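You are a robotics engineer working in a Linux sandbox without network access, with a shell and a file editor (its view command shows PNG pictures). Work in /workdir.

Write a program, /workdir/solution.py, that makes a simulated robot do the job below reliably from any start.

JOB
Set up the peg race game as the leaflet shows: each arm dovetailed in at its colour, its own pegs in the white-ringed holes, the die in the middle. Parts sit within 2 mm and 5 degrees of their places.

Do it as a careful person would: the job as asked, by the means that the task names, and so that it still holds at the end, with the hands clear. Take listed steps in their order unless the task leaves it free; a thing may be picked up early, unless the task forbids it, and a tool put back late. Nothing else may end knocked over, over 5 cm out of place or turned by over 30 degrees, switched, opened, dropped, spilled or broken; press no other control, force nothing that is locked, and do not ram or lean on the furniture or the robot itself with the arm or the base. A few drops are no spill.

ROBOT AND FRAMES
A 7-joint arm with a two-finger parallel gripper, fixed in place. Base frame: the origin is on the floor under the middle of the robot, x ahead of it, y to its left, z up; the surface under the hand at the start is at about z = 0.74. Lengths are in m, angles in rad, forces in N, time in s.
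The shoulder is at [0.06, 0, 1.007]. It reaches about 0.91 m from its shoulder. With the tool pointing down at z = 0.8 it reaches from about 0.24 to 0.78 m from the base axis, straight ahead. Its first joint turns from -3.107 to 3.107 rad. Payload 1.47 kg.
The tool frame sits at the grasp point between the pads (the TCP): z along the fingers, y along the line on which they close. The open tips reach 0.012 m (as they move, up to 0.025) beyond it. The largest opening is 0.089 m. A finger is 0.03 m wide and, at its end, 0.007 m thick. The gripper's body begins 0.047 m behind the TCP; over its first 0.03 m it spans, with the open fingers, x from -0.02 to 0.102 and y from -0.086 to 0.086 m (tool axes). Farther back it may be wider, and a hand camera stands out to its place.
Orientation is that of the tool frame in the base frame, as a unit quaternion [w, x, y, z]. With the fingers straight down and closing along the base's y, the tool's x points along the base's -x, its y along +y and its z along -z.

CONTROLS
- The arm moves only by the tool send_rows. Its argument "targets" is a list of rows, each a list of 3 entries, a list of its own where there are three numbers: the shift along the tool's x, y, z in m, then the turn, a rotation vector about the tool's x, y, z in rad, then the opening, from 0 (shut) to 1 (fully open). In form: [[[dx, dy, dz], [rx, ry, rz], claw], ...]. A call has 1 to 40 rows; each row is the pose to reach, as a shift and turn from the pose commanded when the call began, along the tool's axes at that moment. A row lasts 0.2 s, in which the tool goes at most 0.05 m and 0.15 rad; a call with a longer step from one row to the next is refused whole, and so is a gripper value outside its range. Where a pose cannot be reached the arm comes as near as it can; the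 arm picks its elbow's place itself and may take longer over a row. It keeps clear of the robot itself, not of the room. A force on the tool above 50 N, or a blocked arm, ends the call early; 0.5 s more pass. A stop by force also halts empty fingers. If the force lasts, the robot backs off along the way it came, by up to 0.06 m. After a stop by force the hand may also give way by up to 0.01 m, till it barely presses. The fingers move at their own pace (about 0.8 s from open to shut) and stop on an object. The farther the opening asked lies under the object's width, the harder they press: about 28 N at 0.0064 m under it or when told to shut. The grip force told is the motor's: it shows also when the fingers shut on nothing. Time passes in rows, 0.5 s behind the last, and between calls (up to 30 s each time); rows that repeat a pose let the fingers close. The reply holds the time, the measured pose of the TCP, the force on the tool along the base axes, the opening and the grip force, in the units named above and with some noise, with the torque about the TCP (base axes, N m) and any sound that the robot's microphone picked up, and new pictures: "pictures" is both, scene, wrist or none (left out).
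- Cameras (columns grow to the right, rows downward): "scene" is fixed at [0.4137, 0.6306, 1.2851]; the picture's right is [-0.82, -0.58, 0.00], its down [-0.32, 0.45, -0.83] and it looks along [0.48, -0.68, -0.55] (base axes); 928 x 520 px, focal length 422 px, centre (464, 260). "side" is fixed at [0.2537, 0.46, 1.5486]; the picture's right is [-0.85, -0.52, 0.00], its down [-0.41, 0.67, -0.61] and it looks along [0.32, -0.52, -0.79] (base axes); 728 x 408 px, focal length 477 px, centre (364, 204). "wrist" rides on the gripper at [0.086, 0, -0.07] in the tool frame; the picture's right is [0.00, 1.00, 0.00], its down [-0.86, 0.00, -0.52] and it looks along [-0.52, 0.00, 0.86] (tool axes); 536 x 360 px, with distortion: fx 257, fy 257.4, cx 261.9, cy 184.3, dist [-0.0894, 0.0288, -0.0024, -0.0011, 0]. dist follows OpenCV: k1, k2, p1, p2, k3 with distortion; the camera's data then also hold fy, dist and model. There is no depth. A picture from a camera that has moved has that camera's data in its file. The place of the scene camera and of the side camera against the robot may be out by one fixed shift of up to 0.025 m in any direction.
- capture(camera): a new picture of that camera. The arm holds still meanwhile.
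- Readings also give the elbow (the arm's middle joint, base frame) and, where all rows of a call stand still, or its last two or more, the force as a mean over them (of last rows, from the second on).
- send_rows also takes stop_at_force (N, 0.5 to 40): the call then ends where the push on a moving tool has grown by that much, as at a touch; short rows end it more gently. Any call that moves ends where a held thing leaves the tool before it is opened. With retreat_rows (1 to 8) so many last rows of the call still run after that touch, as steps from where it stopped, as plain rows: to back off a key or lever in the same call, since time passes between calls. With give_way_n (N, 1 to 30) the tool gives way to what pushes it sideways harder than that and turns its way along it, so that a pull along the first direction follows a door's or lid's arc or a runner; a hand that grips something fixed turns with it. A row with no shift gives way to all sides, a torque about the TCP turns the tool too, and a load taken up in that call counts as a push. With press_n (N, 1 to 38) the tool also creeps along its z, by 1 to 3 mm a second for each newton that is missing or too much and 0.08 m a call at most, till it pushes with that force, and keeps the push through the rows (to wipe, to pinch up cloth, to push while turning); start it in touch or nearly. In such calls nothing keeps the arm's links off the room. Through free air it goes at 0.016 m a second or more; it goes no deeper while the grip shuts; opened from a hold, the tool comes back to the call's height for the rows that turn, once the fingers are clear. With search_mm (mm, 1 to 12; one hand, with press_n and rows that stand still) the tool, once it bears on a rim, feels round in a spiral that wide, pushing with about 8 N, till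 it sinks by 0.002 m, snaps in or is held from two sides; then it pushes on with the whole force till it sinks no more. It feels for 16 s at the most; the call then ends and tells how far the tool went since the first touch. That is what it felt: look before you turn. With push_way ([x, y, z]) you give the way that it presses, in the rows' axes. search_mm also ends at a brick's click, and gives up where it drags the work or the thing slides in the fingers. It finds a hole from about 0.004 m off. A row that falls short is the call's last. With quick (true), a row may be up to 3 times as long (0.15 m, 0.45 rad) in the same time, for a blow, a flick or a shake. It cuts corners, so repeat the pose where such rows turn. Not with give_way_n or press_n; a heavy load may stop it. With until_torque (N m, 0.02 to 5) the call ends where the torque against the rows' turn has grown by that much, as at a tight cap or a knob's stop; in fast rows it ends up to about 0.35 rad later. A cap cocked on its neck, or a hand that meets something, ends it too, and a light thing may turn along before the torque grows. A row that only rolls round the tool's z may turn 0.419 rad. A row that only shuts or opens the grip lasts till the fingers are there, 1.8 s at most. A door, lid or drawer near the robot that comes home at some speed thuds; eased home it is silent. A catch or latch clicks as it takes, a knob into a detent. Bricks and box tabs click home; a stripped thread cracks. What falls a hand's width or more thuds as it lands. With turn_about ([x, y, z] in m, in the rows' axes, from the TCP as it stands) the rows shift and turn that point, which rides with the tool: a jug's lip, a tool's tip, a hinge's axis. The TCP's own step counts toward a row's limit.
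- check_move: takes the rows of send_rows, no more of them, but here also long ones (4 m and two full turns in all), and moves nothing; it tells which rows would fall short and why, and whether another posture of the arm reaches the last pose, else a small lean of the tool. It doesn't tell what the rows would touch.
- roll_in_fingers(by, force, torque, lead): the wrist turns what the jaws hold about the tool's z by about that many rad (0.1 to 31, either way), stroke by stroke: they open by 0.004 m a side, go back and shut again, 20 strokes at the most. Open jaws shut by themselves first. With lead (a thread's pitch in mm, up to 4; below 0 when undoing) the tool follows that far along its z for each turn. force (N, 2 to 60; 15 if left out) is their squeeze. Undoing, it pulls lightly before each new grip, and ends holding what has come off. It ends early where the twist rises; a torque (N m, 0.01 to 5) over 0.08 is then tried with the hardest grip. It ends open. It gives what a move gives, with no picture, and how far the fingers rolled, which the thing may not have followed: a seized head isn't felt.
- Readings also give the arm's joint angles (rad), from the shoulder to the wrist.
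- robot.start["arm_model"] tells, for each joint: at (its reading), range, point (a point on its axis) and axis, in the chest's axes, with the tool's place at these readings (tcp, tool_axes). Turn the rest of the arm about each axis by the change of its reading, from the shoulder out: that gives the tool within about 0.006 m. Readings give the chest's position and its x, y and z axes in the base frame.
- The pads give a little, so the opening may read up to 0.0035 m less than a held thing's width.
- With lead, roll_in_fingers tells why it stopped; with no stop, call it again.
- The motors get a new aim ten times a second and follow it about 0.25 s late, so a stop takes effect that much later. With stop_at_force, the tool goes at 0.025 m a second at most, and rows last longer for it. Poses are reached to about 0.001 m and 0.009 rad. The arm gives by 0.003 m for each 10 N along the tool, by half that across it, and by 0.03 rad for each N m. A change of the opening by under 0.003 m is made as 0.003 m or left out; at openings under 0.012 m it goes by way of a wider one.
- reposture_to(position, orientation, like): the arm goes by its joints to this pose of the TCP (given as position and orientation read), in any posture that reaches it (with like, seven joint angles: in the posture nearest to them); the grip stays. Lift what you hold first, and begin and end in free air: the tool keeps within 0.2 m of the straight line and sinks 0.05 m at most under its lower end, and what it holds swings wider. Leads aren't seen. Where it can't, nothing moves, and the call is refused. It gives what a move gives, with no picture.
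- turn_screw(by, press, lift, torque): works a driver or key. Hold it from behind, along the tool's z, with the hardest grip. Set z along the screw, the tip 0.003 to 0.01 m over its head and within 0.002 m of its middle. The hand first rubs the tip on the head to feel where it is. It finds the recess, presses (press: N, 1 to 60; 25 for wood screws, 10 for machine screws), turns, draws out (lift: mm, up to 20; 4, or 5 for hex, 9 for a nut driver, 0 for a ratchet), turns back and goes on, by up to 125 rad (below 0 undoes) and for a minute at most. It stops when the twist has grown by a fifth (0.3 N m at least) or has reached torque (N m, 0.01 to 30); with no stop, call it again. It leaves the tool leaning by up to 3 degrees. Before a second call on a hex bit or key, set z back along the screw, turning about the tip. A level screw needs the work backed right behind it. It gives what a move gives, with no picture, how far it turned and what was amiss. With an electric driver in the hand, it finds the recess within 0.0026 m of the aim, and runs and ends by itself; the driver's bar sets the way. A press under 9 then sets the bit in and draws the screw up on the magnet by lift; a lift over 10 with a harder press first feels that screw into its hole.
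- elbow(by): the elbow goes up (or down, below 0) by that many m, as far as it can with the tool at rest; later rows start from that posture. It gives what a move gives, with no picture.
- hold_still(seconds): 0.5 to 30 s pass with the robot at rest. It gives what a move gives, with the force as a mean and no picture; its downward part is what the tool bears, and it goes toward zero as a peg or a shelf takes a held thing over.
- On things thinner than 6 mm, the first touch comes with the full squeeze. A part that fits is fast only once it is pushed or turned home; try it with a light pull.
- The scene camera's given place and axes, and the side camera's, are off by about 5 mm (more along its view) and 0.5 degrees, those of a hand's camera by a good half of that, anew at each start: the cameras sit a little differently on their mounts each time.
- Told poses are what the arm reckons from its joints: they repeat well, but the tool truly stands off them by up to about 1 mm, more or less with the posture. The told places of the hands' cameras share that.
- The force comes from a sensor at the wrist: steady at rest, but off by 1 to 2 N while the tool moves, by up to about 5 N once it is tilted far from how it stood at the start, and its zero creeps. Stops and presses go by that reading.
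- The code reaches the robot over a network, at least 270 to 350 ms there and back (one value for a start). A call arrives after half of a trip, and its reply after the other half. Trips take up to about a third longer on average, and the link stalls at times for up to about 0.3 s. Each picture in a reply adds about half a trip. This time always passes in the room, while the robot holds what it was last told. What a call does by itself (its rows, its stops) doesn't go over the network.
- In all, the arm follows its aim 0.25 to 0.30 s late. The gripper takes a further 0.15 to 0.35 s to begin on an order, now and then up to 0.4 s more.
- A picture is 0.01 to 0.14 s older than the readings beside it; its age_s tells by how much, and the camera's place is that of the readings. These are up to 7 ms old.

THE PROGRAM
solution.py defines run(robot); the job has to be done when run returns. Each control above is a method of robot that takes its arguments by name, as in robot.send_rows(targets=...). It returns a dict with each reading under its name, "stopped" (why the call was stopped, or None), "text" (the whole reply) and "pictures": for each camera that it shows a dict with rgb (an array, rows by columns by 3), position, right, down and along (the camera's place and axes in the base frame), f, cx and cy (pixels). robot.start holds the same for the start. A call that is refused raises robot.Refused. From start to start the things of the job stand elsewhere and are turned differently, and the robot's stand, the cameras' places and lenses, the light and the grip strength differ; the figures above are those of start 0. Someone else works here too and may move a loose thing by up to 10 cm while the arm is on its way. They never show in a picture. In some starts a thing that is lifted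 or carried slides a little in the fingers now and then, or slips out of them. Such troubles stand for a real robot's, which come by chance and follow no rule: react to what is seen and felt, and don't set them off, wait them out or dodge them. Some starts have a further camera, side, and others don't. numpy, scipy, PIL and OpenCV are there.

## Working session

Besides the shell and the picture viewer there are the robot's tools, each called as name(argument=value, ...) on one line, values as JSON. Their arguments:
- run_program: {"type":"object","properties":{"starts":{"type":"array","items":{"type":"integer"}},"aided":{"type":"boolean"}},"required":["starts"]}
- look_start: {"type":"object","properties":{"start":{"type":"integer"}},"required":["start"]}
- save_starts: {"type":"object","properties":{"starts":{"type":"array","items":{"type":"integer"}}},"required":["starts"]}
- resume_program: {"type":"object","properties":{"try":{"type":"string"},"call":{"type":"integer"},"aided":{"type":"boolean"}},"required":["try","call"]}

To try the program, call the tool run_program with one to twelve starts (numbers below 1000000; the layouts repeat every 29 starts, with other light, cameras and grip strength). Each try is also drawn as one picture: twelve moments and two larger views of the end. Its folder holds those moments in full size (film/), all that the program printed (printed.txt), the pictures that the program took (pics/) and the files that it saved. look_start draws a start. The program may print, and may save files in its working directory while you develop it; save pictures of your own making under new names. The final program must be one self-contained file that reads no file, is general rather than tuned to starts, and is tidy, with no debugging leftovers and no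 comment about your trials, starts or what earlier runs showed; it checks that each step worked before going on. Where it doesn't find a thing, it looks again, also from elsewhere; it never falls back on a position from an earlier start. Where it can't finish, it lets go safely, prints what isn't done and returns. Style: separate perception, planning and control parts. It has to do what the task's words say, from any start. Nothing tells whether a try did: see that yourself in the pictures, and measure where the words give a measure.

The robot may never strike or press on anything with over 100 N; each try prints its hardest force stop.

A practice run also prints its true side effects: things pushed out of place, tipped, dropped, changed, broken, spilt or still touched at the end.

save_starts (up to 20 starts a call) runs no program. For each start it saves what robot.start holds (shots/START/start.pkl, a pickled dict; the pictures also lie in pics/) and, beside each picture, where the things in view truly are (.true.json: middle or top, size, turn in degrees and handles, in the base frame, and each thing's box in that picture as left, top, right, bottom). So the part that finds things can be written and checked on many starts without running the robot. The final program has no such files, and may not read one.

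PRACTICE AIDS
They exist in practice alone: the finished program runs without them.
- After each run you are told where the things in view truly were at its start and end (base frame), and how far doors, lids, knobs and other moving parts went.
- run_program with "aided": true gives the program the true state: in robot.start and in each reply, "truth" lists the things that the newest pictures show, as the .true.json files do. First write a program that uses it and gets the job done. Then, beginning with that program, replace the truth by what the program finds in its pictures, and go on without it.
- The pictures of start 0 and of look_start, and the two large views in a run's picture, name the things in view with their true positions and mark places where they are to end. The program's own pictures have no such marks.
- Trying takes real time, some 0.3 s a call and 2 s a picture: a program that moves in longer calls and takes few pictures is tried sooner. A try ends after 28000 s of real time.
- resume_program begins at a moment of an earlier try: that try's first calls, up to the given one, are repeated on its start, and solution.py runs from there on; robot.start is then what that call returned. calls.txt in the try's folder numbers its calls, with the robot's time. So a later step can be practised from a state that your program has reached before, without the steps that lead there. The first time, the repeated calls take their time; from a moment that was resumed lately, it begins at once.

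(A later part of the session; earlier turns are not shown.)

```bash
cd /workdir && wc -l src/*.py && cat src/10_model.py
```

```text
   302 src/10_model.py
   321 src/20_view.py
   299 src/30_find.py
   205 src/35_scene.py
   149 src/37_close.py
   307 src/40_plan.py
   144 src/50_control.py
   453 src/60_task.py
  2180 total
"""Sets up the peg race game: hub, four dovetailed arms, eight pegs and the die.

The file has five parts: models (shapes of the parts and of the hand), perception
(hand camera -> poses), planning (where to build, how to grip), control (arm
motion) and the task (the leaflet's steps, each one checked before the next).
"""
from collections import Counter
from contextlib import suppress
from dataclasses import dataclass, replace
from functools import cached_property, lru_cache, partial

import cv2
import numpy as np
from scipy.optimize import least_squares
from scipy.spatial.transform import Rotation

# =============================================================================
# Models
# =============================================================================

TABLE = 0.74
THICK = 0.018                       # of hub, arms and peg blocks
TOP = TABLE + THICK
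UP = np.array([0.0, 0.0, 1.0])
COLOURS = ("green", "blue", "red", "yellow")    # anticlockwise round the hub
STEPS = ("arm", "peg", "die")       # what goes into the game, in the leaflet's order


def wrap(angle):
    return (angle + np.pi) % (2 * np.pi) - np.pi


def unit(v):
    return v / np.maximum(np.linalg.norm(v, axis=-1, keepdims=True), 1e-12)


def turn(rotvec):
    return Rotation.from_rotvec(rotvec).as_matrix()


def turn_z(angle):
    c, s = np.cos(angle), np.sin(angle)
    return np.array([[c, -s, 0.0], [s, c, 0.0], [0.0, 0.0, 1.0]])


def heading(v):
    return float(np.arctan2(v[1], v[0]))


def toward(angle):
    return np.array([np.cos(angle), np.sin(angle), 0.0])


def grid(xs, ys, zs=(0.0,)):
    return np.stack(np.meshgrid(xs, ys, zs, indexing="ij"), -1).reshape(-1, 3)


def span(low, high, step):
    return np.linspace(low, high, int(np.ceil(abs(high - low) / step - 1e-9)) + 1)


def circle(radius, count, centre=(0.0, 0.0, 0.0)):
    angles = np.arange(count) * 2 * np.pi / count
    return np.c_[radius * np.cos(angles), radius * np.sin(angles), 0 * angles] + centre


def outline(corners, step):
    """Points along a closed polygon."""
    corners = np.asarray(corners, float)
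    sides = zip(corners, np.roll(corners, -1, 0))
    return np.vstack([np.linspace(a, b, max(1, round(np.linalg.norm(b - a) / step)), endpoint=False)
                      for a, b in sides])


class Frame:
    """A rigid pose. frame(points) maps the frame's own points to its parent."""

    def __init__(self, p=(0.0, 0.0, 0.0), R=np.eye(3)):
        self.p, self.R = np.array(p, float), np.array(R, float)

    @classmethod
    def flat(cls, x, y, z, yaw):
        return cls((x, y, z), turn_z(yaw))

    def __call__(self, points):
        return np.asarray(points, float) @ self.R.T + self.p

    def __matmul__(self, other):
        return Frame(self(other.p), self.R @ other.R)

    def local(self, points):
        return (np.asarray(points, float) - self.p) @ self.R

    @property
    def inverse(self):
        return Frame(-self.p @ self.R, self.R.T)

    @property
    def yaw(self):
        return heading(self.R[:, 0])

    @property
    def tilt(self):
        return float(np.arccos(np.clip(self.R[2, 2], -1, 1)))

    def moved(self, twist):
        """Shifted, and turned about its own origin, along the parent's axes."""
        return Frame(self.p + twist[:3], turn(twist[3:]) @ self.R)

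    def gap(self, other):
        """Distance and angle to another pose."""
        return (float(np.linalg.norm(self.p - other.p)),
                float(Rotation.from_matrix(self.R.T @ other.R).magnitude()))


# Hub: origin in the middle of its top, x toward the green socket.
HUB_HALF = 0.045
SOCKET_NECK = 0.0115                # half width at the mouth
MARK_NEAR, MARK_FAR, MARK_FLARE = 0.0126, 0.0284, 0.553
POCKET_HALF = 0.0103

# Arm: origin on its top where the dovetail begins, x toward the ringed end.
ARM_LENGTH, ARM_HALF = 0.088, 0.026
TAIL = np.array([[0, 0.011, 0], [-0.016, 0.016, 0], [-0.016, -0.016, 0], [0, -0.011, 0]])
HOLES = grid(0.013 + 0.021 * np.arange(4), (-0.0165, 0.0, 0.0165))
RINGED = (9, 11)
HOLE_RADIUS, RING_RADIUS = 0.004, 0.0092
JOINT_GAP = 0.0002

# Peg: origin at the end of its stem, z toward the head. Rows are height, radius.
PEG_LENGTH, STEM_LENGTH, STEM_RADIUS, HEAD_RADIUS = 0.038, 0.013, 0.0038, 0.0075
HEAD_PROFILE = np.array([[0.013, 0.0070], [0.021, 0.0072], [0.030, 0.0073], [0.033, 0.0067],
                         [0.0355, 0.0052], [0.0372, 0.0030], [0.038, 0.0005]])
HEAD_MIDDLE = np.array([0.0, 0.0, 0.026])
LYING_PITCH = np.radians(93)         # the head tapers, so a lying peg holds its stem up a little

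DIE_HALF = 0.0095                   # origin in the middle of its top
POCKET_DEPTH = 0.008
BLOCK_HALF = (0.075, 0.0225)        # origin in the middle of its top
BLOCK_HOLES = grid((-0.054, -0.018, 0.018, 0.054), (0.0,))

# Leaflet: origin in the middle of its foot, x toward the wall behind it.
LEAFLET_HALF, LEAFLET_LEAN, LEAFLET_HEIGHT, LEAFLET_DEPTH = 0.21, 0.14, 0.268, 0.2
LEAFLET_FACE = np.array([[0, -LEAFLET_HALF, 0], [0, LEAFLET_HALF, 0], [LEAFLET_LEAN, LEAFLET_HALF, LEAFLET_HEIGHT],
                         [LEAFLET_LEAN, -LEAFLET_HALF, LEAFLET_HEIGHT]])
LEAFLET_FRONT = unit(np.array([-LEAFLET_HEIGHT, 0, LEAFLET_LEAN]))
WALL_BEHIND = 0.245


def ringed_place(index):
    """Place of a peg in its arm's frame."""
    return Frame(HOLES[index] - STEM_LENGTH * UP)


def socket(colour):
    """Place of an arm in the hub's frame."""
    angle = COLOURS.index(colour) * np.pi / 2
    return Frame(toward(angle) * (HUB_HALF + JOINT_GAP), turn_z(angle))


def prism(xs, ys, height):
    return grid(xs, ys, (0.0, -height))


HEAD_POINTS = np.vstack([circle(r, 32, (0, 0, h)) for h, r in HEAD_PROFILE])
STEM_POINTS = np.vstack([circle(STEM_RADIUS, 24, (0, 0, h)) for h in (0.0, STEM_LENGTH)])
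HULLS = {
    "hub": prism((-HUB_HALF, HUB_HALF), (-HUB_HALF, HUB_HALF), THICK),
    "arm": np.vstack([prism((0, ARM_LENGTH), (-ARM_HALF, ARM_HALF), THICK), TAIL, TAIL - THICK * UP]),
    "peg": np.vstack([HEAD_POINTS[::4], STEM_POINTS[::3]]),
    "die": prism((-DIE_HALF, DIE_HALF), (-DIE_HALF, DIE_HALF), 2 * DIE_HALF),
    "block": prism((-BLOCK_HALF[0], BLOCK_HALF[0]), (-BLOCK_HALF[1], BLOCK_HALF[1]), THICK),
    "leaflet": np.vstack([LEAFLET_FACE, grid((LEAFLET_DEPTH,), (-LEAFLET_HALF, LEAFLET_HALF))]),
}


@dataclass(eq=False)
class Thing:
    kind: str
    pose: Frame
    colour: str = None
    score: float = 0.0              # how well the pictures bear it out
    home: bool = False              # in its place in the game

    @property
    def name(self):
        return f"{self.colour} {self.kind}" if self.colour else self.kind

    @property
    def hull(self):
        return self.pose(HULLS[self.kind])

    @property
    def middle(self):
        if self.kind == "peg":
            return self.pose(HEAD_MIDDLE)
        return self.pose((ARM_LENGTH / 2, 0, 0)) if self.kind == "arm" else self.pose.p

    @property
    def lying(self):
        return self.kind == "peg" and self.pose.tilt > 0.7


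def lying_peg(head, direction, floor=TABLE):
    """Pose of a peg on its side, from its head's middle and the heading from stem to head."""
    R = turn_z(direction) @ turn((0, LYING_PITCH, 0))
    return Frame(np.array([head[0], head[1], floor + HEAD_RADIUS - 0.0002]) - R @ HEAD_MIDDLE, R)


# The hand, in the tool frame.
FULL_OPEN = 0.0887
FINGER_HALF = 0.015
CAMERA_AT = np.array([0.0863, 0.0, -0.0703])


def swing(opening):
    """The fingers ride on four-bar linkages; this is the angle of the links from the tool's axis."""
    return np.arcsin((opening / 2 - 0.0093) / 0.0547)


def finger_tip(opening):
    """How far the finger tips reach beyond the TCP."""
    return float(0.0547 * np.cos(swing(opening)) - 0.030)


def finger_boxes(opening):
    """Rows of low and high corners: pad, rib, knuckle and links of either finger."""
    tip, y = finger_tip(opening), opening / 2
    right = np.array([
        [[-FINGER_HALF, y, tip - 0.045], [FINGER_HALF, y + 0.007, tip]],
        [[-0.009, y, tip - 0.045], [0.009, y + 0.013, tip - 0.010]],
        [[-0.016, y + 0.002, tip - 0.060], [0.016, y + 0.020, tip - 0.038]],
        [[-0.016, 0.008, tip - 0.075], [0.016, y + 0.036, tip - 0.054]]])
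    left = right.copy()
    left[:, :, 1] = -right[:, ::-1, 1]
    return np.concatenate([right, left])


def body_boxes(opening):
    """The linkages' elbows, the gripper's nose, the camera with its bracket, the body and the last wrist link."""
    wide, front = 0.035 + 0.057 * np.sin(swing(opening) + 0.48), 0.057 * np.cos(swing(opening) + 0.48) - 0.091
    return np.array([
        [[-0.014, -wide, -0.100], [0.014, wide, front]],
        [[-0.020, -0.052, -0.100], [0.020, 0.052, -0.047]],
        [[0.020, -0.030, -0.110], [0.102, 0.030, -0.047]],
        [[0.020, -0.030, -0.160], [0.112, 0.030, -0.065]],
        [[-0.040, -0.056, -0.160], [0.040, 0.056, -0.070]],
        [[-0.048, -0.048, -0.300], [0.048, 0.048, -0.160]]])


def box_corners(box):
    return grid(box[:, 0], box[:, 1], box[:, 2])


@dataclass(frozen=True, eq=False)
class Stance:
    """A pose of the tool with the fingers closing on a level line.

    side is the heading of the camera's side of the hand. It is not wrapped, so that it
    also tells how the wrist is wound. lean tips the fingers toward that heading.
    """
    p: np.ndarray
    side: float
    lean: float = 0.0

    @classmethod
    def near(cls, frame, side=None):
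        """The stance nearest to a pose, wound like the given side, or else as little as may be."""
        side = heading(frame.p) if side is None else side
        return cls(frame.p, side + wrap(heading(frame.R[:, 1]) + np.pi / 2 - side),
                   float(np.arctan2(frame.R[2, 0], -frame.R[2, 2])))

    @property
    def winding(self):
        return self.side - heading(self.p)

    @cached_property
    def R(self):
        return turn_z(self.side) @ turn((0, -self.lean, 0)) @ np.diag([1.0, -1.0, -1.0])

    @property
    def frame(self):
        return Frame(self.p, self.R)

    def shifted(self, by):
        return replace(self, p=self.p + by)

    def raised(self, by):
        return self.shifted(by * UP)

    def at_height(self, z):
        return self.raised(z - self.p[2])

    def blend(self, other, share):
        return Stance(self.p + share * (other.p - self.p), self.side + share * (other.side - self.side),
                      self.lean + share * (other.lean - self.lean))


def stance_with(point, in_tool, side, lean):
    """The stance that puts a point of the tool frame on a point of the room, wrist unwound."""
    p = point - Stance(point, side, lean).R @ np.asarray(in_tool, float)
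    return Stance(p, heading(p) + wrap(side - heading(p)), lean)
```

```bash
cd /workdir && cat src/40_plan.py
```

```text
# =============================================================================
# Planning
# =============================================================================

SHOULDER = np.array([0.06, 0.0, 1.007])
UPPER_ARM, FOREARM, FOREARM_KINK = 0.2977, 0.351, 0.2225
WRIST_OFFSET, FLANGE_BEHIND = 0.076, 0.247
CRUISE = TABLE + 0.058              # for the lowest point of the hand and of what it carries
MOST_LEAN = 1.23                    # beyond this the wrist comes down on the table
RELEASE = 0.007                     # how much the fingers open to let go
CROWN = {"arm": (0.004, 0, 0), "peg": (0, 0, PEG_LENGTH), "die": (0, 0, 0)}
WIDTH = {"hub": HUB_HALF - SOCKET_NECK, "arm": 2 * ARM_HALF, "peg": 0.0146, "die": 2 * DIE_HALF}


def flange_of(stance):
    return stance.p - FLANGE_BEHIND * stance.R[:, 2]


def posture(stance):
    """With the elbow up: the span from shoulder to wrist, the wrist's bend down or aside, and its roll."""
    along, flange = stance.R[:, 2], flange_of(stance)
    offset, bend = toward(heading(flange - SHOULDER)), 1.0
    for _ in range(3):
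        line = flange - WRIST_OFFSET * offset - SHOULDER
        reach, out = np.linalg.norm(line), toward(heading(line))
        sag = np.arccos(np.clip((reach ** 2 + FOREARM ** 2 - UPPER_ARM ** 2) / (2 * reach * FOREARM), -1, 1))
        pitch = np.arcsin(line[2] / reach) - sag - FOREARM_KINK
        forearm = out * np.cos(pitch) + UP * np.sin(pitch)
        offset = unit(forearm - along * (forearm @ along))
        if bend > 0:
            bend = along @ (out * np.sin(pitch) - UP * np.cos(pitch)) + 0.45 * abs(along @ np.cross(UP, out))
    roll = np.arctan2(offset @ stance.R[:, 1], offset @ stance.R[:, 0])
    return reach, bend, stance.winding + wrap(roll - stance.winding)


def strain(stance):
    """How awkward a stance is for the arm: 0 when at ease, infinite when out of reach.

    A wrist that is stretched straight tends to flip over and then runs into its stops.
    """
    reach, bend, roll = posture(stance)
    if not 0.15 < reach < 0.646 or abs(roll) > 2.75 or bend < 0.1:
        return np.inf
    return (25 * max(0.0, reach - 0.57) + 15 * max(0.0, 0.25 - reach) + 5 * max(0.0, 0.35 - bend)
            + 0.1 * abs(roll) + 1.5 * max(0.0, abs(roll) - 2.0))


def eased(make, lean):
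    """The stance made for this lean, or for as much of it as leaves the wrist well bent."""
    stances = [make(share * lean) for share in span(1, 0, 0.1)]
    return next((stance for stance in stances if posture(stance)[1] > 0.2), stances[-1])


def surface(boxes, step):
    parts = []
    for low, high in boxes:
        points = grid(*(span(a, b, step) for a, b in zip(low, high)))
        parts.append(points[(np.isclose(points, low) | np.isclose(points, high)).any(1)])
    return np.vstack(parts)


@lru_cache
def hand_points(opening):
    return surface(finger_boxes(opening), 0.006), surface(body_boxes(opening), 0.01)


class Room:
    """Tells whether the hand fits in among the things."""

    def __init__(self, scene, without=()):
        self.leaflet = scene.leaflet
        heights = scene.heights([*without, scene.leaflet])
        self.snug, self.roomy = cv2.dilate(heights, disc(1)), cv2.dilate(heights, disc(3))

    def from_leaflet(self, points):
        if self.leaflet is None:
            return np.inf
        q = self.leaflet.pose.local(points)
        return np.max([q @ LEAFLET_FRONT, np.abs(q[:, 1]) - LEAFLET_HALF, q[:, 2] - LEAFLET_HEIGHT], 0).min()

    def fits(self, stance, opening, roomy=False):
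        fingers, body = (stance.frame(points) for points in hand_points(round(opening, 3)))
        return bool((fingers[:, 2] > (self.roomy if roomy else self.snug)[cells(fingers)] + 0.001).all()
                    and (body[:, 2] > self.roomy[cells(body)] + (0.012 if roomy else 0.005)).all()
                    and self.from_leaflet(fingers) > (0.01 if roomy else 0.004)
                    and self.from_leaflet(body) > (0.018 if roomy else 0.006))

    def burden(self, stance, opening):
        """The strain of a stance, and more where it is a close fit."""
        cost = strain(stance)
        if cost < np.inf and not self.fits(stance, opening, roomy=True):
            cost += 1.2 if self.fits(stance, opening) else np.inf
        return cost


def lowest(stance, opening, carried=()):
    points = np.vstack([*hand_points(round(opening, 3)), *carried])
    return stance.p[2] + (points @ stance.R[2]).min()


def cruising(stance, opening, carried=()):
    return stance.raised(max(0.0, CRUISE - lowest(stance, opening, carried)))


def arc(start, goal):
    """Stances on a way round the robot's base."""
    (r0, r1), (a0, a1) = zip(*[(np.hypot(*s.p[:2]), heading(s.p)) for s in (start, goal)])
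    count = max(abs(a1 - a0) / 0.3, abs(r1 - r0) / 0.12, abs(goal.lean - start.lean) / 0.3,
                abs(goal.winding - start.winding) / 0.6, 1)
    stances = []
    for share in span(0, 1, 1 / count)[1:-1]:
        s = start.blend(goal, share)
        p = toward(a0 + share * (a1 - a0)) * (r0 + share * (r1 - r0)) + s.p[2] * UP
        stances.append(eased(partial(Stance, p, s.side), s.lean))
    return stances + [goal]


def route(room, start, goal, opening, carried=()):
    """Up, across and down to the goal, drawing in where the leaflet is in the way. None if there is no way."""
    def drawn_in(stance):
        return stance.shifted(-toward(heading(stance.p)) * max(0.0, np.hypot(*stance.p[:2]) - 0.58))

    first, last = cruising(start, opening, carried), cruising(goal, opening, carried)
    for stops in ((last,), (drawn_in(last), last), (drawn_in(first), last), (drawn_in(first), drawn_in(last), last)):
        way = [first]
        for stop in stops:
            way += [cruising(stance, opening, carried) for stance in arc(way[-1], stop)]
        between = (a.blend(b, share) for a, b in zip(way, way[1:])
                   for share in span(0, 1, 0.025 / (0.025 + np.linalg.norm(b.p - a.p) + 0.1 * abs(b.side - a.side))))
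        if all(room.fits(stance, opening) for stance in between):
            return way + [goal]
    return None


def facing(point, side, lean, carried=(), nearest=0.14):
    """A stance that shows a point in the clear half of the picture, from as near as is safe."""
    def make(lean):
        for distance in span(nearest, 0.3, 0.01):
            stance = stance_with(point, CAMERA_AT + distance * np.array([-0.2, 0.0, 0.98]), side, lean)
            if lowest(stance, 0.03, carried) >= CRUISE - 0.008:
                break
        return stance

    return eased(make, float(np.clip(lean, -0.1, 0.9)))


@lru_cache
def pad_point(width, lean, rise):
    """In the tool frame, the middle of the level line across a pad at a height over its lowest corner."""
    pad = grid(span(-FINGER_HALF, FINGER_HALF, 0.0005), (0,), finger_tip(width) - span(0, 0.035, 0.0005))
    height = pad @ Stance(UP, 0.0, lean).R[2]
    return pad[np.abs(height - height.min() - rise) < 0.00026].mean(0)


@dataclass(eq=False)
class Grasp:
    """A way to hold a thing: the tool's pose in the thing's own frame, and how far the fingers open."""
    tool: Frame
    opening: float
    cost: float

    def stance(self, pose, side=None):
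        return Stance.near(pose @ self.tool, side)


def grasps(thing):
    """All ways of holding a thing, with what speaks against each."""
    width, pose = WIDTH[thing.kind], thing.pose
    pad = partial(pad_point, width)
    # Rows: point of the thing, the point between the pads that goes on it, side, lean, cost.
    if thing.kind == "hub":
        ways = [(socket(colour)((0.001, sign * (HUB_HALF + SOCKET_NECK) / 2, -0.007)), pad(0.0, 0.007),
                 (pose @ socket(colour)).yaw + flip, 0.0, 0.0)
                for colour in COLOURS for sign in (1, -1) for flip in (0, np.pi)]
    elif thing.kind == "arm":
        ways = [((x, 0, -0.007), pad(lean, 0.008), pose.yaw + flip, lean, 3 * abs(lean) + 25 * abs(x - 0.034))
                for lean in (0.0, 0.25, -0.25, 0.5) for x in (0.034, 0.02, 0.047, 0.06, 0.072) for flip in (0, np.pi)]
    elif thing.kind == "die":
        ways = [((0, 0, -0.003), pad(lean, 0.0055), pose.yaw + k * np.pi / 2, lean, 2 * lean)
                for lean in (0.0, 0.3, 0.55, 0.75) for k in range(4)]
    elif not thing.lying:
        ways = [((0, 0, 0.029), pad(lean, 0.013), heading(pose.p) + winding, lean, 2 * lean)
                for lean in (0.0, 0.15, 0.3, 0.55, 0.75, 0.95) for winding in span(-2.4, 2.4, 0.3)]
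        ways += [((0, 0, 0.028), (0.007, 0, finger_tip(width) - 0.005), heading(pose.p) + winding, lean, 3 + lean)
                 for lean in (1.05, 1.2) for winding in span(-1.5, 1.5, 0.025)]
    else:
        ways = [((0, 0, along), pad(lean, 0.0055), heading(pose.R[:, 2]) + flip + skew, lean,
                 0.5 * abs(lean) + 4 * abs(skew) + 300 * abs(along - 0.023))
                for lean in (-0.5, -0.42, -0.2, 0.0, 0.3, 0.55, 0.8, 0.95, 1.12, 1.22) for flip in (0, np.pi)
                for along in (0.023, 0.019, 0.027, 0.016) for skew in (0.0, 0.5, -0.5) if not skew or 0 <= lean < 1]
    found = []
    for point, in_tool, side, lean, cost in ways:
        tool = pose.inverse @ stance_with(pose(point), in_tool, side, lean).frame
        skewed = thing.lying and abs(tool.R[2, 1]) > 0.2
        found += [Grasp(tool, width + room + 0.012 * skewed, cost + extra) for room, extra in ((0.013, 0), (0.007, 1))]
    return found


@dataclass(eq=False)
class Move:
    """One thing taken from where it is to a goal."""
    thing: Thing
    grasp: Grasp
    goal: Frame


def spins(pose):
    """A peg may stand at any turn about its own axis."""
    return [pose @ Frame(R=turn_z(angle)) for angle in np.arange(16) * np.pi / 8]


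def placings(scene, room, kind, tool, goals):
    """Costs of the goals to which a thing can be brought, given the tool's pose in its frame; the best first."""
    rated = []
    for goal in goals:
        stance = Stance.near(goal @ tool)
        if -0.6 < stance.lean < MOST_LEAN and abs((goal @ tool).R[2, 1]) < 0.1:
            overhang = max(0.0, 0.06 - scene.inside[cells(goal.p - 0.07 * toward(stance.side))])
            rated.append((room.burden(stance, WIDTH[kind] + RELEASE) + 25 * overhang, goal))
    return sorted((pair for pair in rated if pair[0] < np.inf), key=lambda pair: pair[0])


def moves(scene, thing, goals):
    """The moves that are within reach and free of knocks, the best first."""
    room = Room(scene, without=[thing])
    takes = [(grasp.cost + room.burden(grasp.stance(thing.pose), grasp.opening), grasp) for grasp in grasps(thing)]
    options = []
    for cost, grasp in sorted((take for take in takes if take[0] < np.inf), key=lambda take: take[0]):
        options += [(cost + more, Move(thing, grasp, goal))
                    for more, goal in placings(scene, room, thing.kind, grasp.tool, goals)[:2]]
        if len(options) >= 40:
            break
    return [move for _, move in sorted(options, key=lambda option: option[0])]


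def pressing(scene, thing):
    """The easiest stance in which one shut finger's end rests on a part's top. None if there is no room."""
    room, point = Room(scene, without=[thing]), thing.pose(CROWN[thing.kind])
    stances = [stance_with(point, (0, 0.0035, finger_tip(0.0)), heading(point) + winding, 0.0)
               for winding in span(-2.4, 2.4, 0.3)]
    return min((stance for stance in stances if room.fits(stance.raised(0.002), 0.0)), key=strain, default=None)


def arm_area(colour):
    """Points under an arm in its place, and under the fingers that put it there, in the hub's frame."""
    body = grid(span(0.004, ARM_LENGTH, 0.012), span(-ARM_HALF, ARM_HALF, 0.013))
    fingers = grid((0.014, 0.03, 0.046), (-0.041, 0.041))
    return socket(colour)(body), socket(colour)(fingers)


def site_ratings(scene, places, yaws):
    """How well the game could be built with the hub at each place and yaw: below 0 where it can't."""
    game = [thing for thing in scene.things if thing.home or thing is scene.hub]
    free = scene.clearance(without=game)
    hub = grid(span(-HUB_HALF, HUB_HALF, 0.015), span(-HUB_HALF, HUB_HALF, 0.015))
    bodies, fingers = (np.vstack(parts) for parts in zip(*map(arm_area, COLOURS)))
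    c, s = np.cos(yaws)[:, None], np.sin(yaws)[:, None]

    def placed(points):
        x, y = points[:, 0], points[:, 1]
        return places[:, None, :2] + np.stack([c * x - s * y, s * x + c * y], -1)

    solid = placed(np.vstack([hub, bodies]))
    clearance = np.minimum(free[cells(solid)].min(1), free[cells(placed(fingers))].min(1) + 0.004)
    edge = scene.inside[cells(solid)].min(1)
    radius = np.linalg.norm(solid - SHOULDER[:2], axis=-1)
    possible = (clearance > 0.01) & (edge > 0.012) & (radius.min(1) > 0.19) & (radius.max(1) < 0.68)
    rating = (np.minimum(clearance, 0.06) + 0.7 * np.minimum(edge, 0.06) + 0.6 * np.minimum(radius.min(1), 0.28)
              - 0.3 * np.maximum(radius.max(1), 0.52) - 0.02 * np.abs(np.arctan2(places[:, 1], places[:, 0]) - scene.bearing))
    return np.where(possible, 1 + rating, -1)


def best_site(scene):
    polar = grid(span(0.3, 0.66, 0.012), scene.bearing + span(-1.1, 1.1, 0.03), np.arange(9) * np.pi / 18)
    places = np.c_[polar[:, 0] * np.cos(polar[:, 1]), polar[:, 0] * np.sin(polar[:, 1]), 0 * polar[:, 0] + TOP]
    ratings = site_ratings(scene, places, polar[:, 2])
    best = ratings.argmax()
    return Frame.flat(*places[best], polar[best, 2]) if ratings[best] > 0 else None


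def free_spots(scene, thing):
    """Points of the bare table, in easy reach and clear of the game, at which to put a thing down."""
    free = np.minimum(scene.clearance(without=[thing]), scene.inside - 0.04)
    if scene.hub and thing is not scene.hub:
        free = np.minimum(free, np.linalg.norm((map_points() - scene.hub.middle)[..., :2], axis=-1) - 0.14)
    radius = np.linalg.norm(map_points()[..., :2], axis=-1)
    rating = (np.minimum(free, 0.11) - 0.3 * np.abs(radius - 0.5)
              - 0.06 * np.linalg.norm(map_points() - thing.middle, axis=-1))
    rating[(free < (0.065 if thing.kind in ("hub", "arm") else 0.03)) | (radius < 0.3) | (radius > 0.68)] = -np.inf
    spots = []
    while len(spots) < 3 and rating.max() > -np.inf:
        spots.append(map_points()[np.unravel_index(rating.argmax(), MAP_SHAPE)])
        rating[np.linalg.norm(map_points() - spots[-1], axis=-1) < 0.07] = -np.inf
    return spots


def table_poses(scene, thing, lying=False):
    """Poses for a thing on free spots."""
    spots = free_spots(scene, thing)
    if lying:
        return [lying_peg(spot, heading(spot) + angle) for spot in spots for angle in (1.3, -1.3, 0.9, -0.9, 1.8, -1.8)]
    if thing.kind == "peg":
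        return [pose for spot in spots for pose in spins(Frame(spot))]
    foot = thing.pose.local(thing.middle) * (1, 1, 0) + UP * HULLS[thing.kind][:, 2].min()
    return [Frame.flat(*spot, yaw) @ Frame(-foot) for spot in spots for yaw in np.arange(8) * np.pi / 4]
```

```bash
cd /workdir && cat t_far.py t_far2.py t_plan.py ed.py build.sh debug.py
```

```text
from t_plan import *
for d in sys.argv[1:]:
    sc,vs=scene_of(d)
    peg=min([p for p in sc.pegs if sc.leaflet.pose.local(p.middle)[0]>0],key=lambda p:abs(sc.leaflet.pose.local(p.middle)[1])); print(d,peg.middle, sc.leaflet.pose.local(peg.middle))
    room=Room(sc,without=[peg])
    for g in grasps(peg):
        s=g.stance(peg.pose); c=room.burden(s,g.opening)
        if c<np.inf:
            f=facing(peg.middle,s.side,min(s.lean,0.6))
            print('w %.2f l %.2f op %.3f cost %.2f reach %.3f'%(s.winding,s.lean,g.opening,c+g.cost,posture(s)[0]),'clear %.4f'%room.from_leaflet(s.frame(hand_points(0.022)[1])),'facing reach %.3f'%posture(f)[0],room.fits(f,g.opening),bool(route(room,overview(0),f,g.opening)),bool(route(room,f,s,g.opening)))
from t_plan import *
for d in sys.argv[1:]:
    sc,vs=scene_of(d)
    peg=min([p for p in sc.pegs if sc.leaflet.pose.local(p.middle)[0]>0],key=lambda p:abs(sc.leaflet.pose.local(p.middle)[1])); print(d,peg.middle, sc.leaflet.pose.local(peg.middle))
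    room=Room(sc,[peg]); pts=np.vstack(hand_points(0.022)); tip=finger_tip(0.0146)
    axis=peg.pose(grid((0,),(0,),span(0.014,0.032,0.0005)))
    for lean in np.arange(0.9,1.35,0.1):
      best=[]
      for xp in span(-0.011,0.011,0.002):
        for zp in (0.004,0.006,0.008):
          for w in np.arange(-1.0,-0.5,0.02):
            s=stance_with(peg.pose((0,0,0.028)),(xp,0,tip-zp),heading(peg.middle)+w,lean)
            r,b,ro=posture(s)
            if r>0.645 or b<0.1: continue
            q=s.frame.local(axis); L=0.5*np.sum((np.abs(q[:,0])<0.0125)&(q[:,2]<tip-0.0025))
            P=s.frame(pts)
            best.append((round(room.from_leaflet(P)*1000,1),round(xp,3),zp,round(w,2),L,round(r,3),round(P[:,2].min()-TABLE,3)))
      print('%.1f'%lean,*[max((b for b in best if b[4]>=L),default=None) for L in (5,8,12)],sep='  ')
from dev import *
from logs import *
import time,sys
def scene_of(d,lo=0,hi=None):
    log=open(f'runs/{d}/log.txt').read().split('\n') if d>'012' else []
    if hi is None: hi=next((int(l.split()[0]) for l in log if ' scene ' in l),999)
    vs=views(d,S,lo,hi); sc=Scene(vs); calibrate(vs[0].camera,[sc.hub]+list(sc.arms.values()),vs); return Scene(vs),vs
if __name__=='__main__':
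  for d in sys.argv[1:]:
    sc,vs=scene_of(d)
    site=best_site(sc); print(d,site.p,sc.leaflet.pose.p,sc.leaflet.pose.yaw)
    def plan(t,goals,fitted):
        t0=time.time(); o=moves(sc,t,goals)
        if not o: print('  ',t.name,'NONE',t.lying,'%.1fs'%(time.time()-t0)); return None
        m=o[0]; a,b=m.grasp.stance(t.pose),m.grasp.stance(m.goal)
        if t.lying or a.lean>0.4 or b.lean>0.4: print('  ',t.name,'_'*t.lying,'r %.2f n=%d take w %.1f l %.2f put w %.1f l %.2f r %.2f open %.3f %.1fs'%(np.hypot(*t.middle[:2]),len(o),a.winding,a.lean,b.winding,b.lean,np.hypot(*b.p[:2]),m.grasp.opening,time.time()-t0))
        t.pose=m.goal; t.home=fitted; return m
    plan(sc.hub,[site@Frame(R=turn_z(k*np.pi/2)) for k in range(4)],False)
    for k in('arm','peg','die'):
        for t in sorted(sc.loose(k),key=lambda t:(t.lying,np.hypot(*t.middle[:2]))):
            if t.lying and not plan(t,table_poses(sc,t),False):
                plan(t,table_poses(sc,t,True),False); plan(t,table_poses(sc,t),False)
            plan(t,sum(map(spins,sc.places(t)),[]) if k=='peg' else sc.places(t),True)
def sub(f,a,b):
    f='/workdir/src/'+[x for x in __import__('os').listdir('/workdir/src') if x.startswith(f)][0]
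    s=open(f).read(); assert s.count(a)==1,(f,s.count(a),a); open(f,'w').write(s.replace(a,b))
def cut(f,a,b,new=''):
    f='/workdir/src/'+[x for x in __import__('os').listdir('/workdir/src') if x.startswith(f)][0]
    s=open(f).read(); assert s.count(a)==1,(f,s.count(a),a); i=s.index(a); j=s.index(b,i+1) if b else len(s)
    open(f,'w').write(s[:i]+new+s[j:])
#!/bin/sh
cd /workdir && cat src/*.py debug.py > solution.py && python3 -m py_compile solution.py


import pickle
LOG=open('log.txt','w'); REC=None
np.set_printoptions(suppress=True,linewidth=200,precision=2)
def trace(*a):
    def f(x):
        if isinstance(x,Scene): return '; '.join('%s%s%s %.3f,%.3f'%(t.name,'*'*t.home,'_'*t.lying,*t.middle[:2]) for t in x.things)+' MISSING %s'%x.missing()
        return round(float(x),4) if isinstance(x,(float,np.floating)) else x
    print(REC.n,*map(f,a),file=LOG,flush=True)
class Rec:
    def __init__(s,robot): s._r=robot; s.start=robot.start; s.Refused=robot.Refused; s.n=0; s.f=open('log.pkl','wb'); pickle.dump((0,'start',{},robot.start),s.f)
    def __getattr__(s,k):
        def call(**kw):
            try: r=getattr(s._r,k)(**kw)
            except s.Refused as e:
                trace('REFUSED',k,e); raise
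            s.n+=1; pickle.dump((s.n,k,kw,r),s.f); s.f.flush()
            if r.get('stopped') and 'stop_at_force' not in kw: trace('STOP',r['stopped'])
            for key in r:
                if 'sound' in key or 'heard' in key: trace('SOUND',key,r[key])
            return r
        return call
_run=run
def run(robot):
    global REC
    REC=Rec(robot); _run(REC)
```

```bash
cd /workdir && cat src/50_control.py src/60_task.py | head -330
```

```text
# =============================================================================
# Control
# =============================================================================

class Hand:
    """Moves the tool between stances and works the fingers.

    Rows count from the commanded pose, which the robot does not tell, so aim keeps track of it.
    """

    def __init__(self, robot):
        self.robot = robot
        self.reply = robot.start
        self.claw = min(1.0, robot.start["opening"] / FULL_OPEN)
        self.aim = self.measured
        self.stance = Stance.near(self.aim, heading(self.aim.p) - self.joints[6])

    @property
    def measured(self):
        w, x, y, z = self.reply["orientation"]
        return Frame(self.reply["position"], Rotation.from_quat([x, y, z, w]).as_matrix())

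    @property
    def joints(self):
        return np.array(self.reply["joint angles"], float)

    @property
    def opening(self):
        return self.reply["opening"]

    @property
    def width(self):
        """The widest that the fingers will be during the next move."""
        return max(self.opening, self.claw * FULL_OPEN)

    @property
    def tangled(self):
        """The upper arm has twisted round, or the wrist has flipped over."""
        return abs(self.joints[2]) > 1.3 or abs(self.joints[4]) > 2.0 or self.joints[5] < 0

    def _rows(self, path):
        """Shifts and turns from the commanded pose. A turn goes on past half a circle rather than jumping back."""
        rows, last = [], np.zeros(3)
        for stance in path:
            short = Rotation.from_matrix(self.aim.R.T @ stance.R).as_rotvec()
            long = short - 2 * np.pi * unit(short)
            last = short if np.linalg.norm(short - last) <= np.linalg.norm(long - last) else long
            rows.append([self.aim.local(stance.p).tolist(), last.tolist(), float(self.claw)])
        return rows

    def _send(self, path, **options):
        self.reply = self.robot.send_rows(targets=self._rows(path), **options)
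        measured = self.measured
        off, turned = path[-1].frame.gap(measured)
        arrived = not self.reply["stopped"] and off < 0.006 and turned < 0.04
        if arrived:
            drift = 0.25 * (measured.p - path[-1].p) * ("stop_at_force" not in options)
            self.stance, self.aim = path[-1], path[-1].shifted(drift).frame
            return True
        way = [a.blend(b, share) for a, b in zip([self.stance] + path, path) for share in span(0, 1, 0.05)]
        self.stance = min(way, key=lambda stance: np.dot(stance.frame.gap(measured), (1, 0.1)))
        self.aim = self.stance.frame
        off, turned = self.aim.gap(measured)
        if off > 0.003 or turned > 0.03:
            self.stance, self.aim = Stance.near(measured, self.stance.side), measured
        return False

    def lift_elbow(self):
        """On its way round the base the arm lets its elbow drift to one side; this brings it back up."""
        across = np.cross(UP, toward(heading(flange_of(self.stance) - SHOULDER)))
        if abs((np.array(self.reply["elbow"]) - SHOULDER) @ across) > 0.07:
            with suppress(self.robot.Refused):
                before = self.measured
                self.reply = self.robot.elbow(by=0.3)
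                trace("elbow", self.joints, (self.measured.p - before.p) * 1000, self.reply["t"])

    def move(self, *goals, speed=0.2, touch=None, look=False):
        """Goes through the stances on straight lines. Tells whether it got there."""
        path, last = [], self.stance
        for goal in goals:
            rows = max(np.linalg.norm(goal.p - last.p) / (0.2 * speed),
                       np.hypot(goal.side - last.side, goal.lean - last.lean) / 0.135, 1)
            path += [last.blend(goal, share) for share in span(0, 1, 1 / rows)[1:]]
            last = goal
        path += [last] * (2 if look else 0)
        options = {"stop_at_force": touch} if touch else {}
        while path:
            swing = [abs(heading(stance.p) - heading(self.aim.p)) for stance in path[:40]]
            count = next((k for k, stance in enumerate(path[1:40], 1)
                          if self.aim.gap(stance.frame)[1] > 2.4 or swing[k] > 0.8), 40)
            part, path = path[:count], path[count:]
            if max(swing) > 0.15:
                self.lift_elbow()
            if not self._send(part, **options, **({"pictures": "wrist"} if look and not path else {})):
                return False
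        return True

    def settle(self, stance, point):
        """Comes down to a stance, and again with a corrected aim till a point of the tool is truly there.

        The joints move in small steps, so each arrival is off by a different fraction of a millimetre.
        """
        aim = stance
        for _ in range(5):
            if not self.move(aim.raised(0.004), aim, speed=0.04):
                return False
            miss = (self.measured(point) - stance.frame(point)) * (1, 1, 0)
            if np.linalg.norm(miss) < 0.0005:
                break
            aim = aim.shifted(-0.4 * miss)
        return True

    def reaches(self, path):
        """Asks the robot whether it could go along a path from where it is."""
        stride = -(-len(path) // 38)
        try:
            answer = self.robot.check_move(targets=self._rows(path[::-stride][::-1]))
        except self.robot.Refused:
            return True
        return "fall short" not in answer["text"]

    def set_opening(self, opening):
        """The next move takes the fingers to this opening on its way."""
        self.claw = float(np.clip(opening / FULL_OPEN, 0, 1))

    def grip(self, opening):
        self.set_opening(opening)
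        self._send([self.stance])
        return self.opening

    def unwind(self, stance):
        """Goes to a stance by the joints, with the elbow up and the wrist straight."""
        x, y, z, w = Rotation.from_matrix(stance.R).as_quat().tolist()
        like = [heading(stance.p), -0.4, 0.0, 2.5, 0.0, 0.8, -stance.winding]
        try:
            self.reply = self.robot.reposture_to(position=stance.p.tolist(), orientation=[w, x, y, z], like=like)
        except self.robot.Refused:
            return self.move(*arc(self.stance, stance))
        self.stance, self.aim = stance, stance.frame
        if self.aim.gap(self.measured)[0] > 0.004:
            self.stance, self.aim = Stance.near(self.measured, stance.side), self.measured
        return not self.reply["stopped"]


# =============================================================================
# The task
# =============================================================================

SURVEY_STEP = 0.42
DEPTH = {"arm": THICK, "peg": STEM_LENGTH, "die": POCKET_DEPTH}
LEAD = {"hub": (0, 0, -THICK), "arm": (-0.008, 0, -THICK), "peg": (0, 0, 0), "die": (0, 0, -2 * DIE_HALF)}
NUDGES = 0.0012 * np.array([[0, 0, 0], [0, 0, 0], [1, 0, 0], [-1, 0, 0], [0, 1, 0], [0, -1, 0]])


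class Setback(Exception):
    """A step did not work, or the table is not as it was last seen."""


def overview(bearing, far=False):
    return Stance(toward(bearing) * (0.6 if far else 0.42) + UP, bearing, 0.68 if far else 0.18)


class Job:
    def __init__(self, robot):
        self.camera = Camera()
        self.hand = Hand(robot)
        self.scene = None
        self.held = None            # the thing in the fingers, with its pose in the tool frame
        self.fresh = False          # nothing has been touched since the last survey
        self.felt = set()           # places in which a part was felt to be all the way down
        self.tries = Counter()

    # ----- Moving ------------------------------------------------------------

    @property
    def carried(self):
        return [self.held.hull] if self.held else []

    @property
    def room(self):
        return Room(self.scene, without=[self.held.origin] if self.held else [])

    def way_to(self, stance):
        return route(self.room, self.hand.stance, stance, self.hand.width, self.carried)

    def travel(self, stance):
        """A free way to a stance, after straightening the arm out if it could not follow it."""
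        way = self.way_to(stance)
        if not (way and self.hand.reaches(way)):
            trace("untangle", bool(way), self.hand.joints)
            self.rise()
            way = self.way_to(stance)
        if way is None:
            raise Setback("there is no free way")
        return way

    def go(self, *path, **options):
        arrived = self.hand.move(*path, **{"speed": 0.14 if self.held else 0.2, **options})
        self.check_hold()
        if not arrived:
            raise Setback("the arm was held up")

    def feel(self, stance, speed, force):
        """Goes toward a stance till something is touched. Tells whether it was."""
        self.hand.move(stance, speed=speed, touch=force)
        self.check_hold()
        return bool(self.hand.reply["stopped"])

    def check_hold(self):
        if self.held and self.hand.opening < WIDTH[self.held.kind] - 0.006:
            name, self.held = self.held.name, None
            raise Setback(f"the {name} slipped out of the fingers")

    def rise(self):
        """Draws the hand up and in, and gives the arm its easy posture."""
        hand = self.hand
        easy = overview(float(np.clip(heading(hand.stance.p), -1.6, 1.6)))
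        if self.scene:
            above = hand.stance.at_height(max(hand.stance.p[2], 0.9))
            above = above.shifted(-toward(heading(above.p)) * max(0.0, np.hypot(*above.p[:2]) - 0.58))
            hand.move(cruising(hand.stance, hand.opening, self.carried), above)
        hand.unwind(easy.shifted(0.08 * toward(easy.side) - 0.1 * UP) if self.held else easy)
        self.check_hold()

    # ----- Looking -----------------------------------------------------------

    def look(self, *path):
        self.go(*path, look=True)
        view = View(self.hand.reply, self.camera)
        view.screen_by(self.scene and self.scene.leaflet)
        return view

    def look_at(self, point, stance):
        """A close picture of a point, with the hand turned much as it will be in a stance there."""
        return self.look(*self.travel(facing(point, stance.side, min(stance.lean, 0.6), self.carried)))

    def look_around(self, point, nearest=0.2, windings=(-1.2, 0.0, 1.2)):
        """Pictures of a point from as many of the given sides as can be reached."""
        views = []
        for winding in windings:
            stances = [facing(point, heading(point) + winding * share, lean, nearest=nearest)
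                       for share, lean in ((1.0, 0.25), (0.6, 0.6), (0.3, 0.9))]
            ways = (self.way_to(stance) for stance in stances if strain(stance) < np.inf)
            way = next((way for way in ways if way and self.hand.reaches(way)), None)
            if way:
                views.append(self.look(*way))
        return views

    def sweep(self, shift):
        """Pictures of the whole table: a near ring out to the table's ends, and back along a far one."""
        hand, views, bearings = self.hand, [], []

        def visit(stance):
            if hand.move(*arc(hand.stance, stance), look=True) or (hand.unwind(stance) and hand.move(stance, look=True)):
                views.append(View(hand.reply, self.camera))
                if self.camera.table_tint is None:
                    self.camera.table_tint = views[0].tint

        hand.set_opening(0.012)
        self.rise()
        start = heading(hand.stance.p) + shift
        for sign in (-1, 1):
            bearing = start + (sign > 0) * SURVEY_STEP
            while abs(bearing) < 1.9:
                visit(overview(bearing))
                bearings.append(bearing)
                if len(views) > 1 and np.mean(views[-1].labels[:views[-1].height // 2] == BARE) < 0.4:
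                    break
                bearing += sign * SURVEY_STEP
        for bearing in sorted(bearings, reverse=True)[1:]:
            visit(overview(bearing + SURVEY_STEP / 2, far=True))
        return views

    def calibrate(self, views):
        """Adds close pictures of a part from three sides, and of another if these do not agree."""
        parts = [thing for thing in self.scene.flats if thing.kind != "block"]
        for part in sorted(parts, key=lambda thing: abs(np.hypot(*thing.middle[:2]) - 0.52))[:3]:
            close = self.look_around(part.middle, 0.14, (1.9, 0.0, -1.9))
            views += close
            self.camera.calibrated = len(calibrate(self.camera, parts, views) & set(close)) == 3
            trace("mount", self.camera.mount * 1000, len(views), self.camera.calibrated)
            if self.camera.calibrated:
                return

    def survey(self):
        """Finds everything anew, with a second round from other places if something is missing."""
        views = self.sweep(0.0)
        self.scene = Scene(views, self.scene and self.scene.leaflet)
        if not self.camera.calibrated:
            self.calibrate(views)
            self.scene = Scene(views)
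        if self.scene.missing():
            trace("missing", self.scene.missing())
            self.scene = Scene(views + self.sweep(SURVEY_STEP / 2), self.scene.leaflet)
        self.fresh = True
        trace("scene", self.scene)

    def inspect(self, peg):
        """Looks at a peg from all round, to tell anew how it stands or lies. Tells whether it was seen."""
        self.tries[peg, "inspect"] += 1
        found = nearest_peg(peg, self.look_around(peg.middle), self.scene)
        trace("inspect", found and (found.lying, found.middle, found.score))
        if found:
            peg.pose = found.pose
        return found is not None

    def locate(self, thing, view):
        """Finds a thing anew in a close picture. Tells whether it lay much as expected."""
        found = refind(thing, view, self.scene)
        trace("locate", thing.name, found and (found.middle - thing.middle) * 1000, found and found.score)
        if found:
            self.scene.update(thing, found.pose)
        elif not (thing.kind == "peg" and self.inspect(thing)):
            raise Setback(f"the {thing.name} is not where it was")
        self.check_round(thing.middle, view)
        return found is not None

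    def check_round(self, point, view):
        if not self.fresh and self.tries["strangers"] < 4 and self.scene.strangers(view, point):
            self.tries["strangers"] += 1
            raise Setback("something lies where nothing was")

    # ----- Handling ----------------------------------------------------------

    def choose(self, thing, goals, failures):
        """The best move that the arm can follow all the way; after failures, one further down the list."""
        options = moves(self.scene, thing, goals)
        skip = 3 * max(0, failures - 1) % max(len(options), 1)
```

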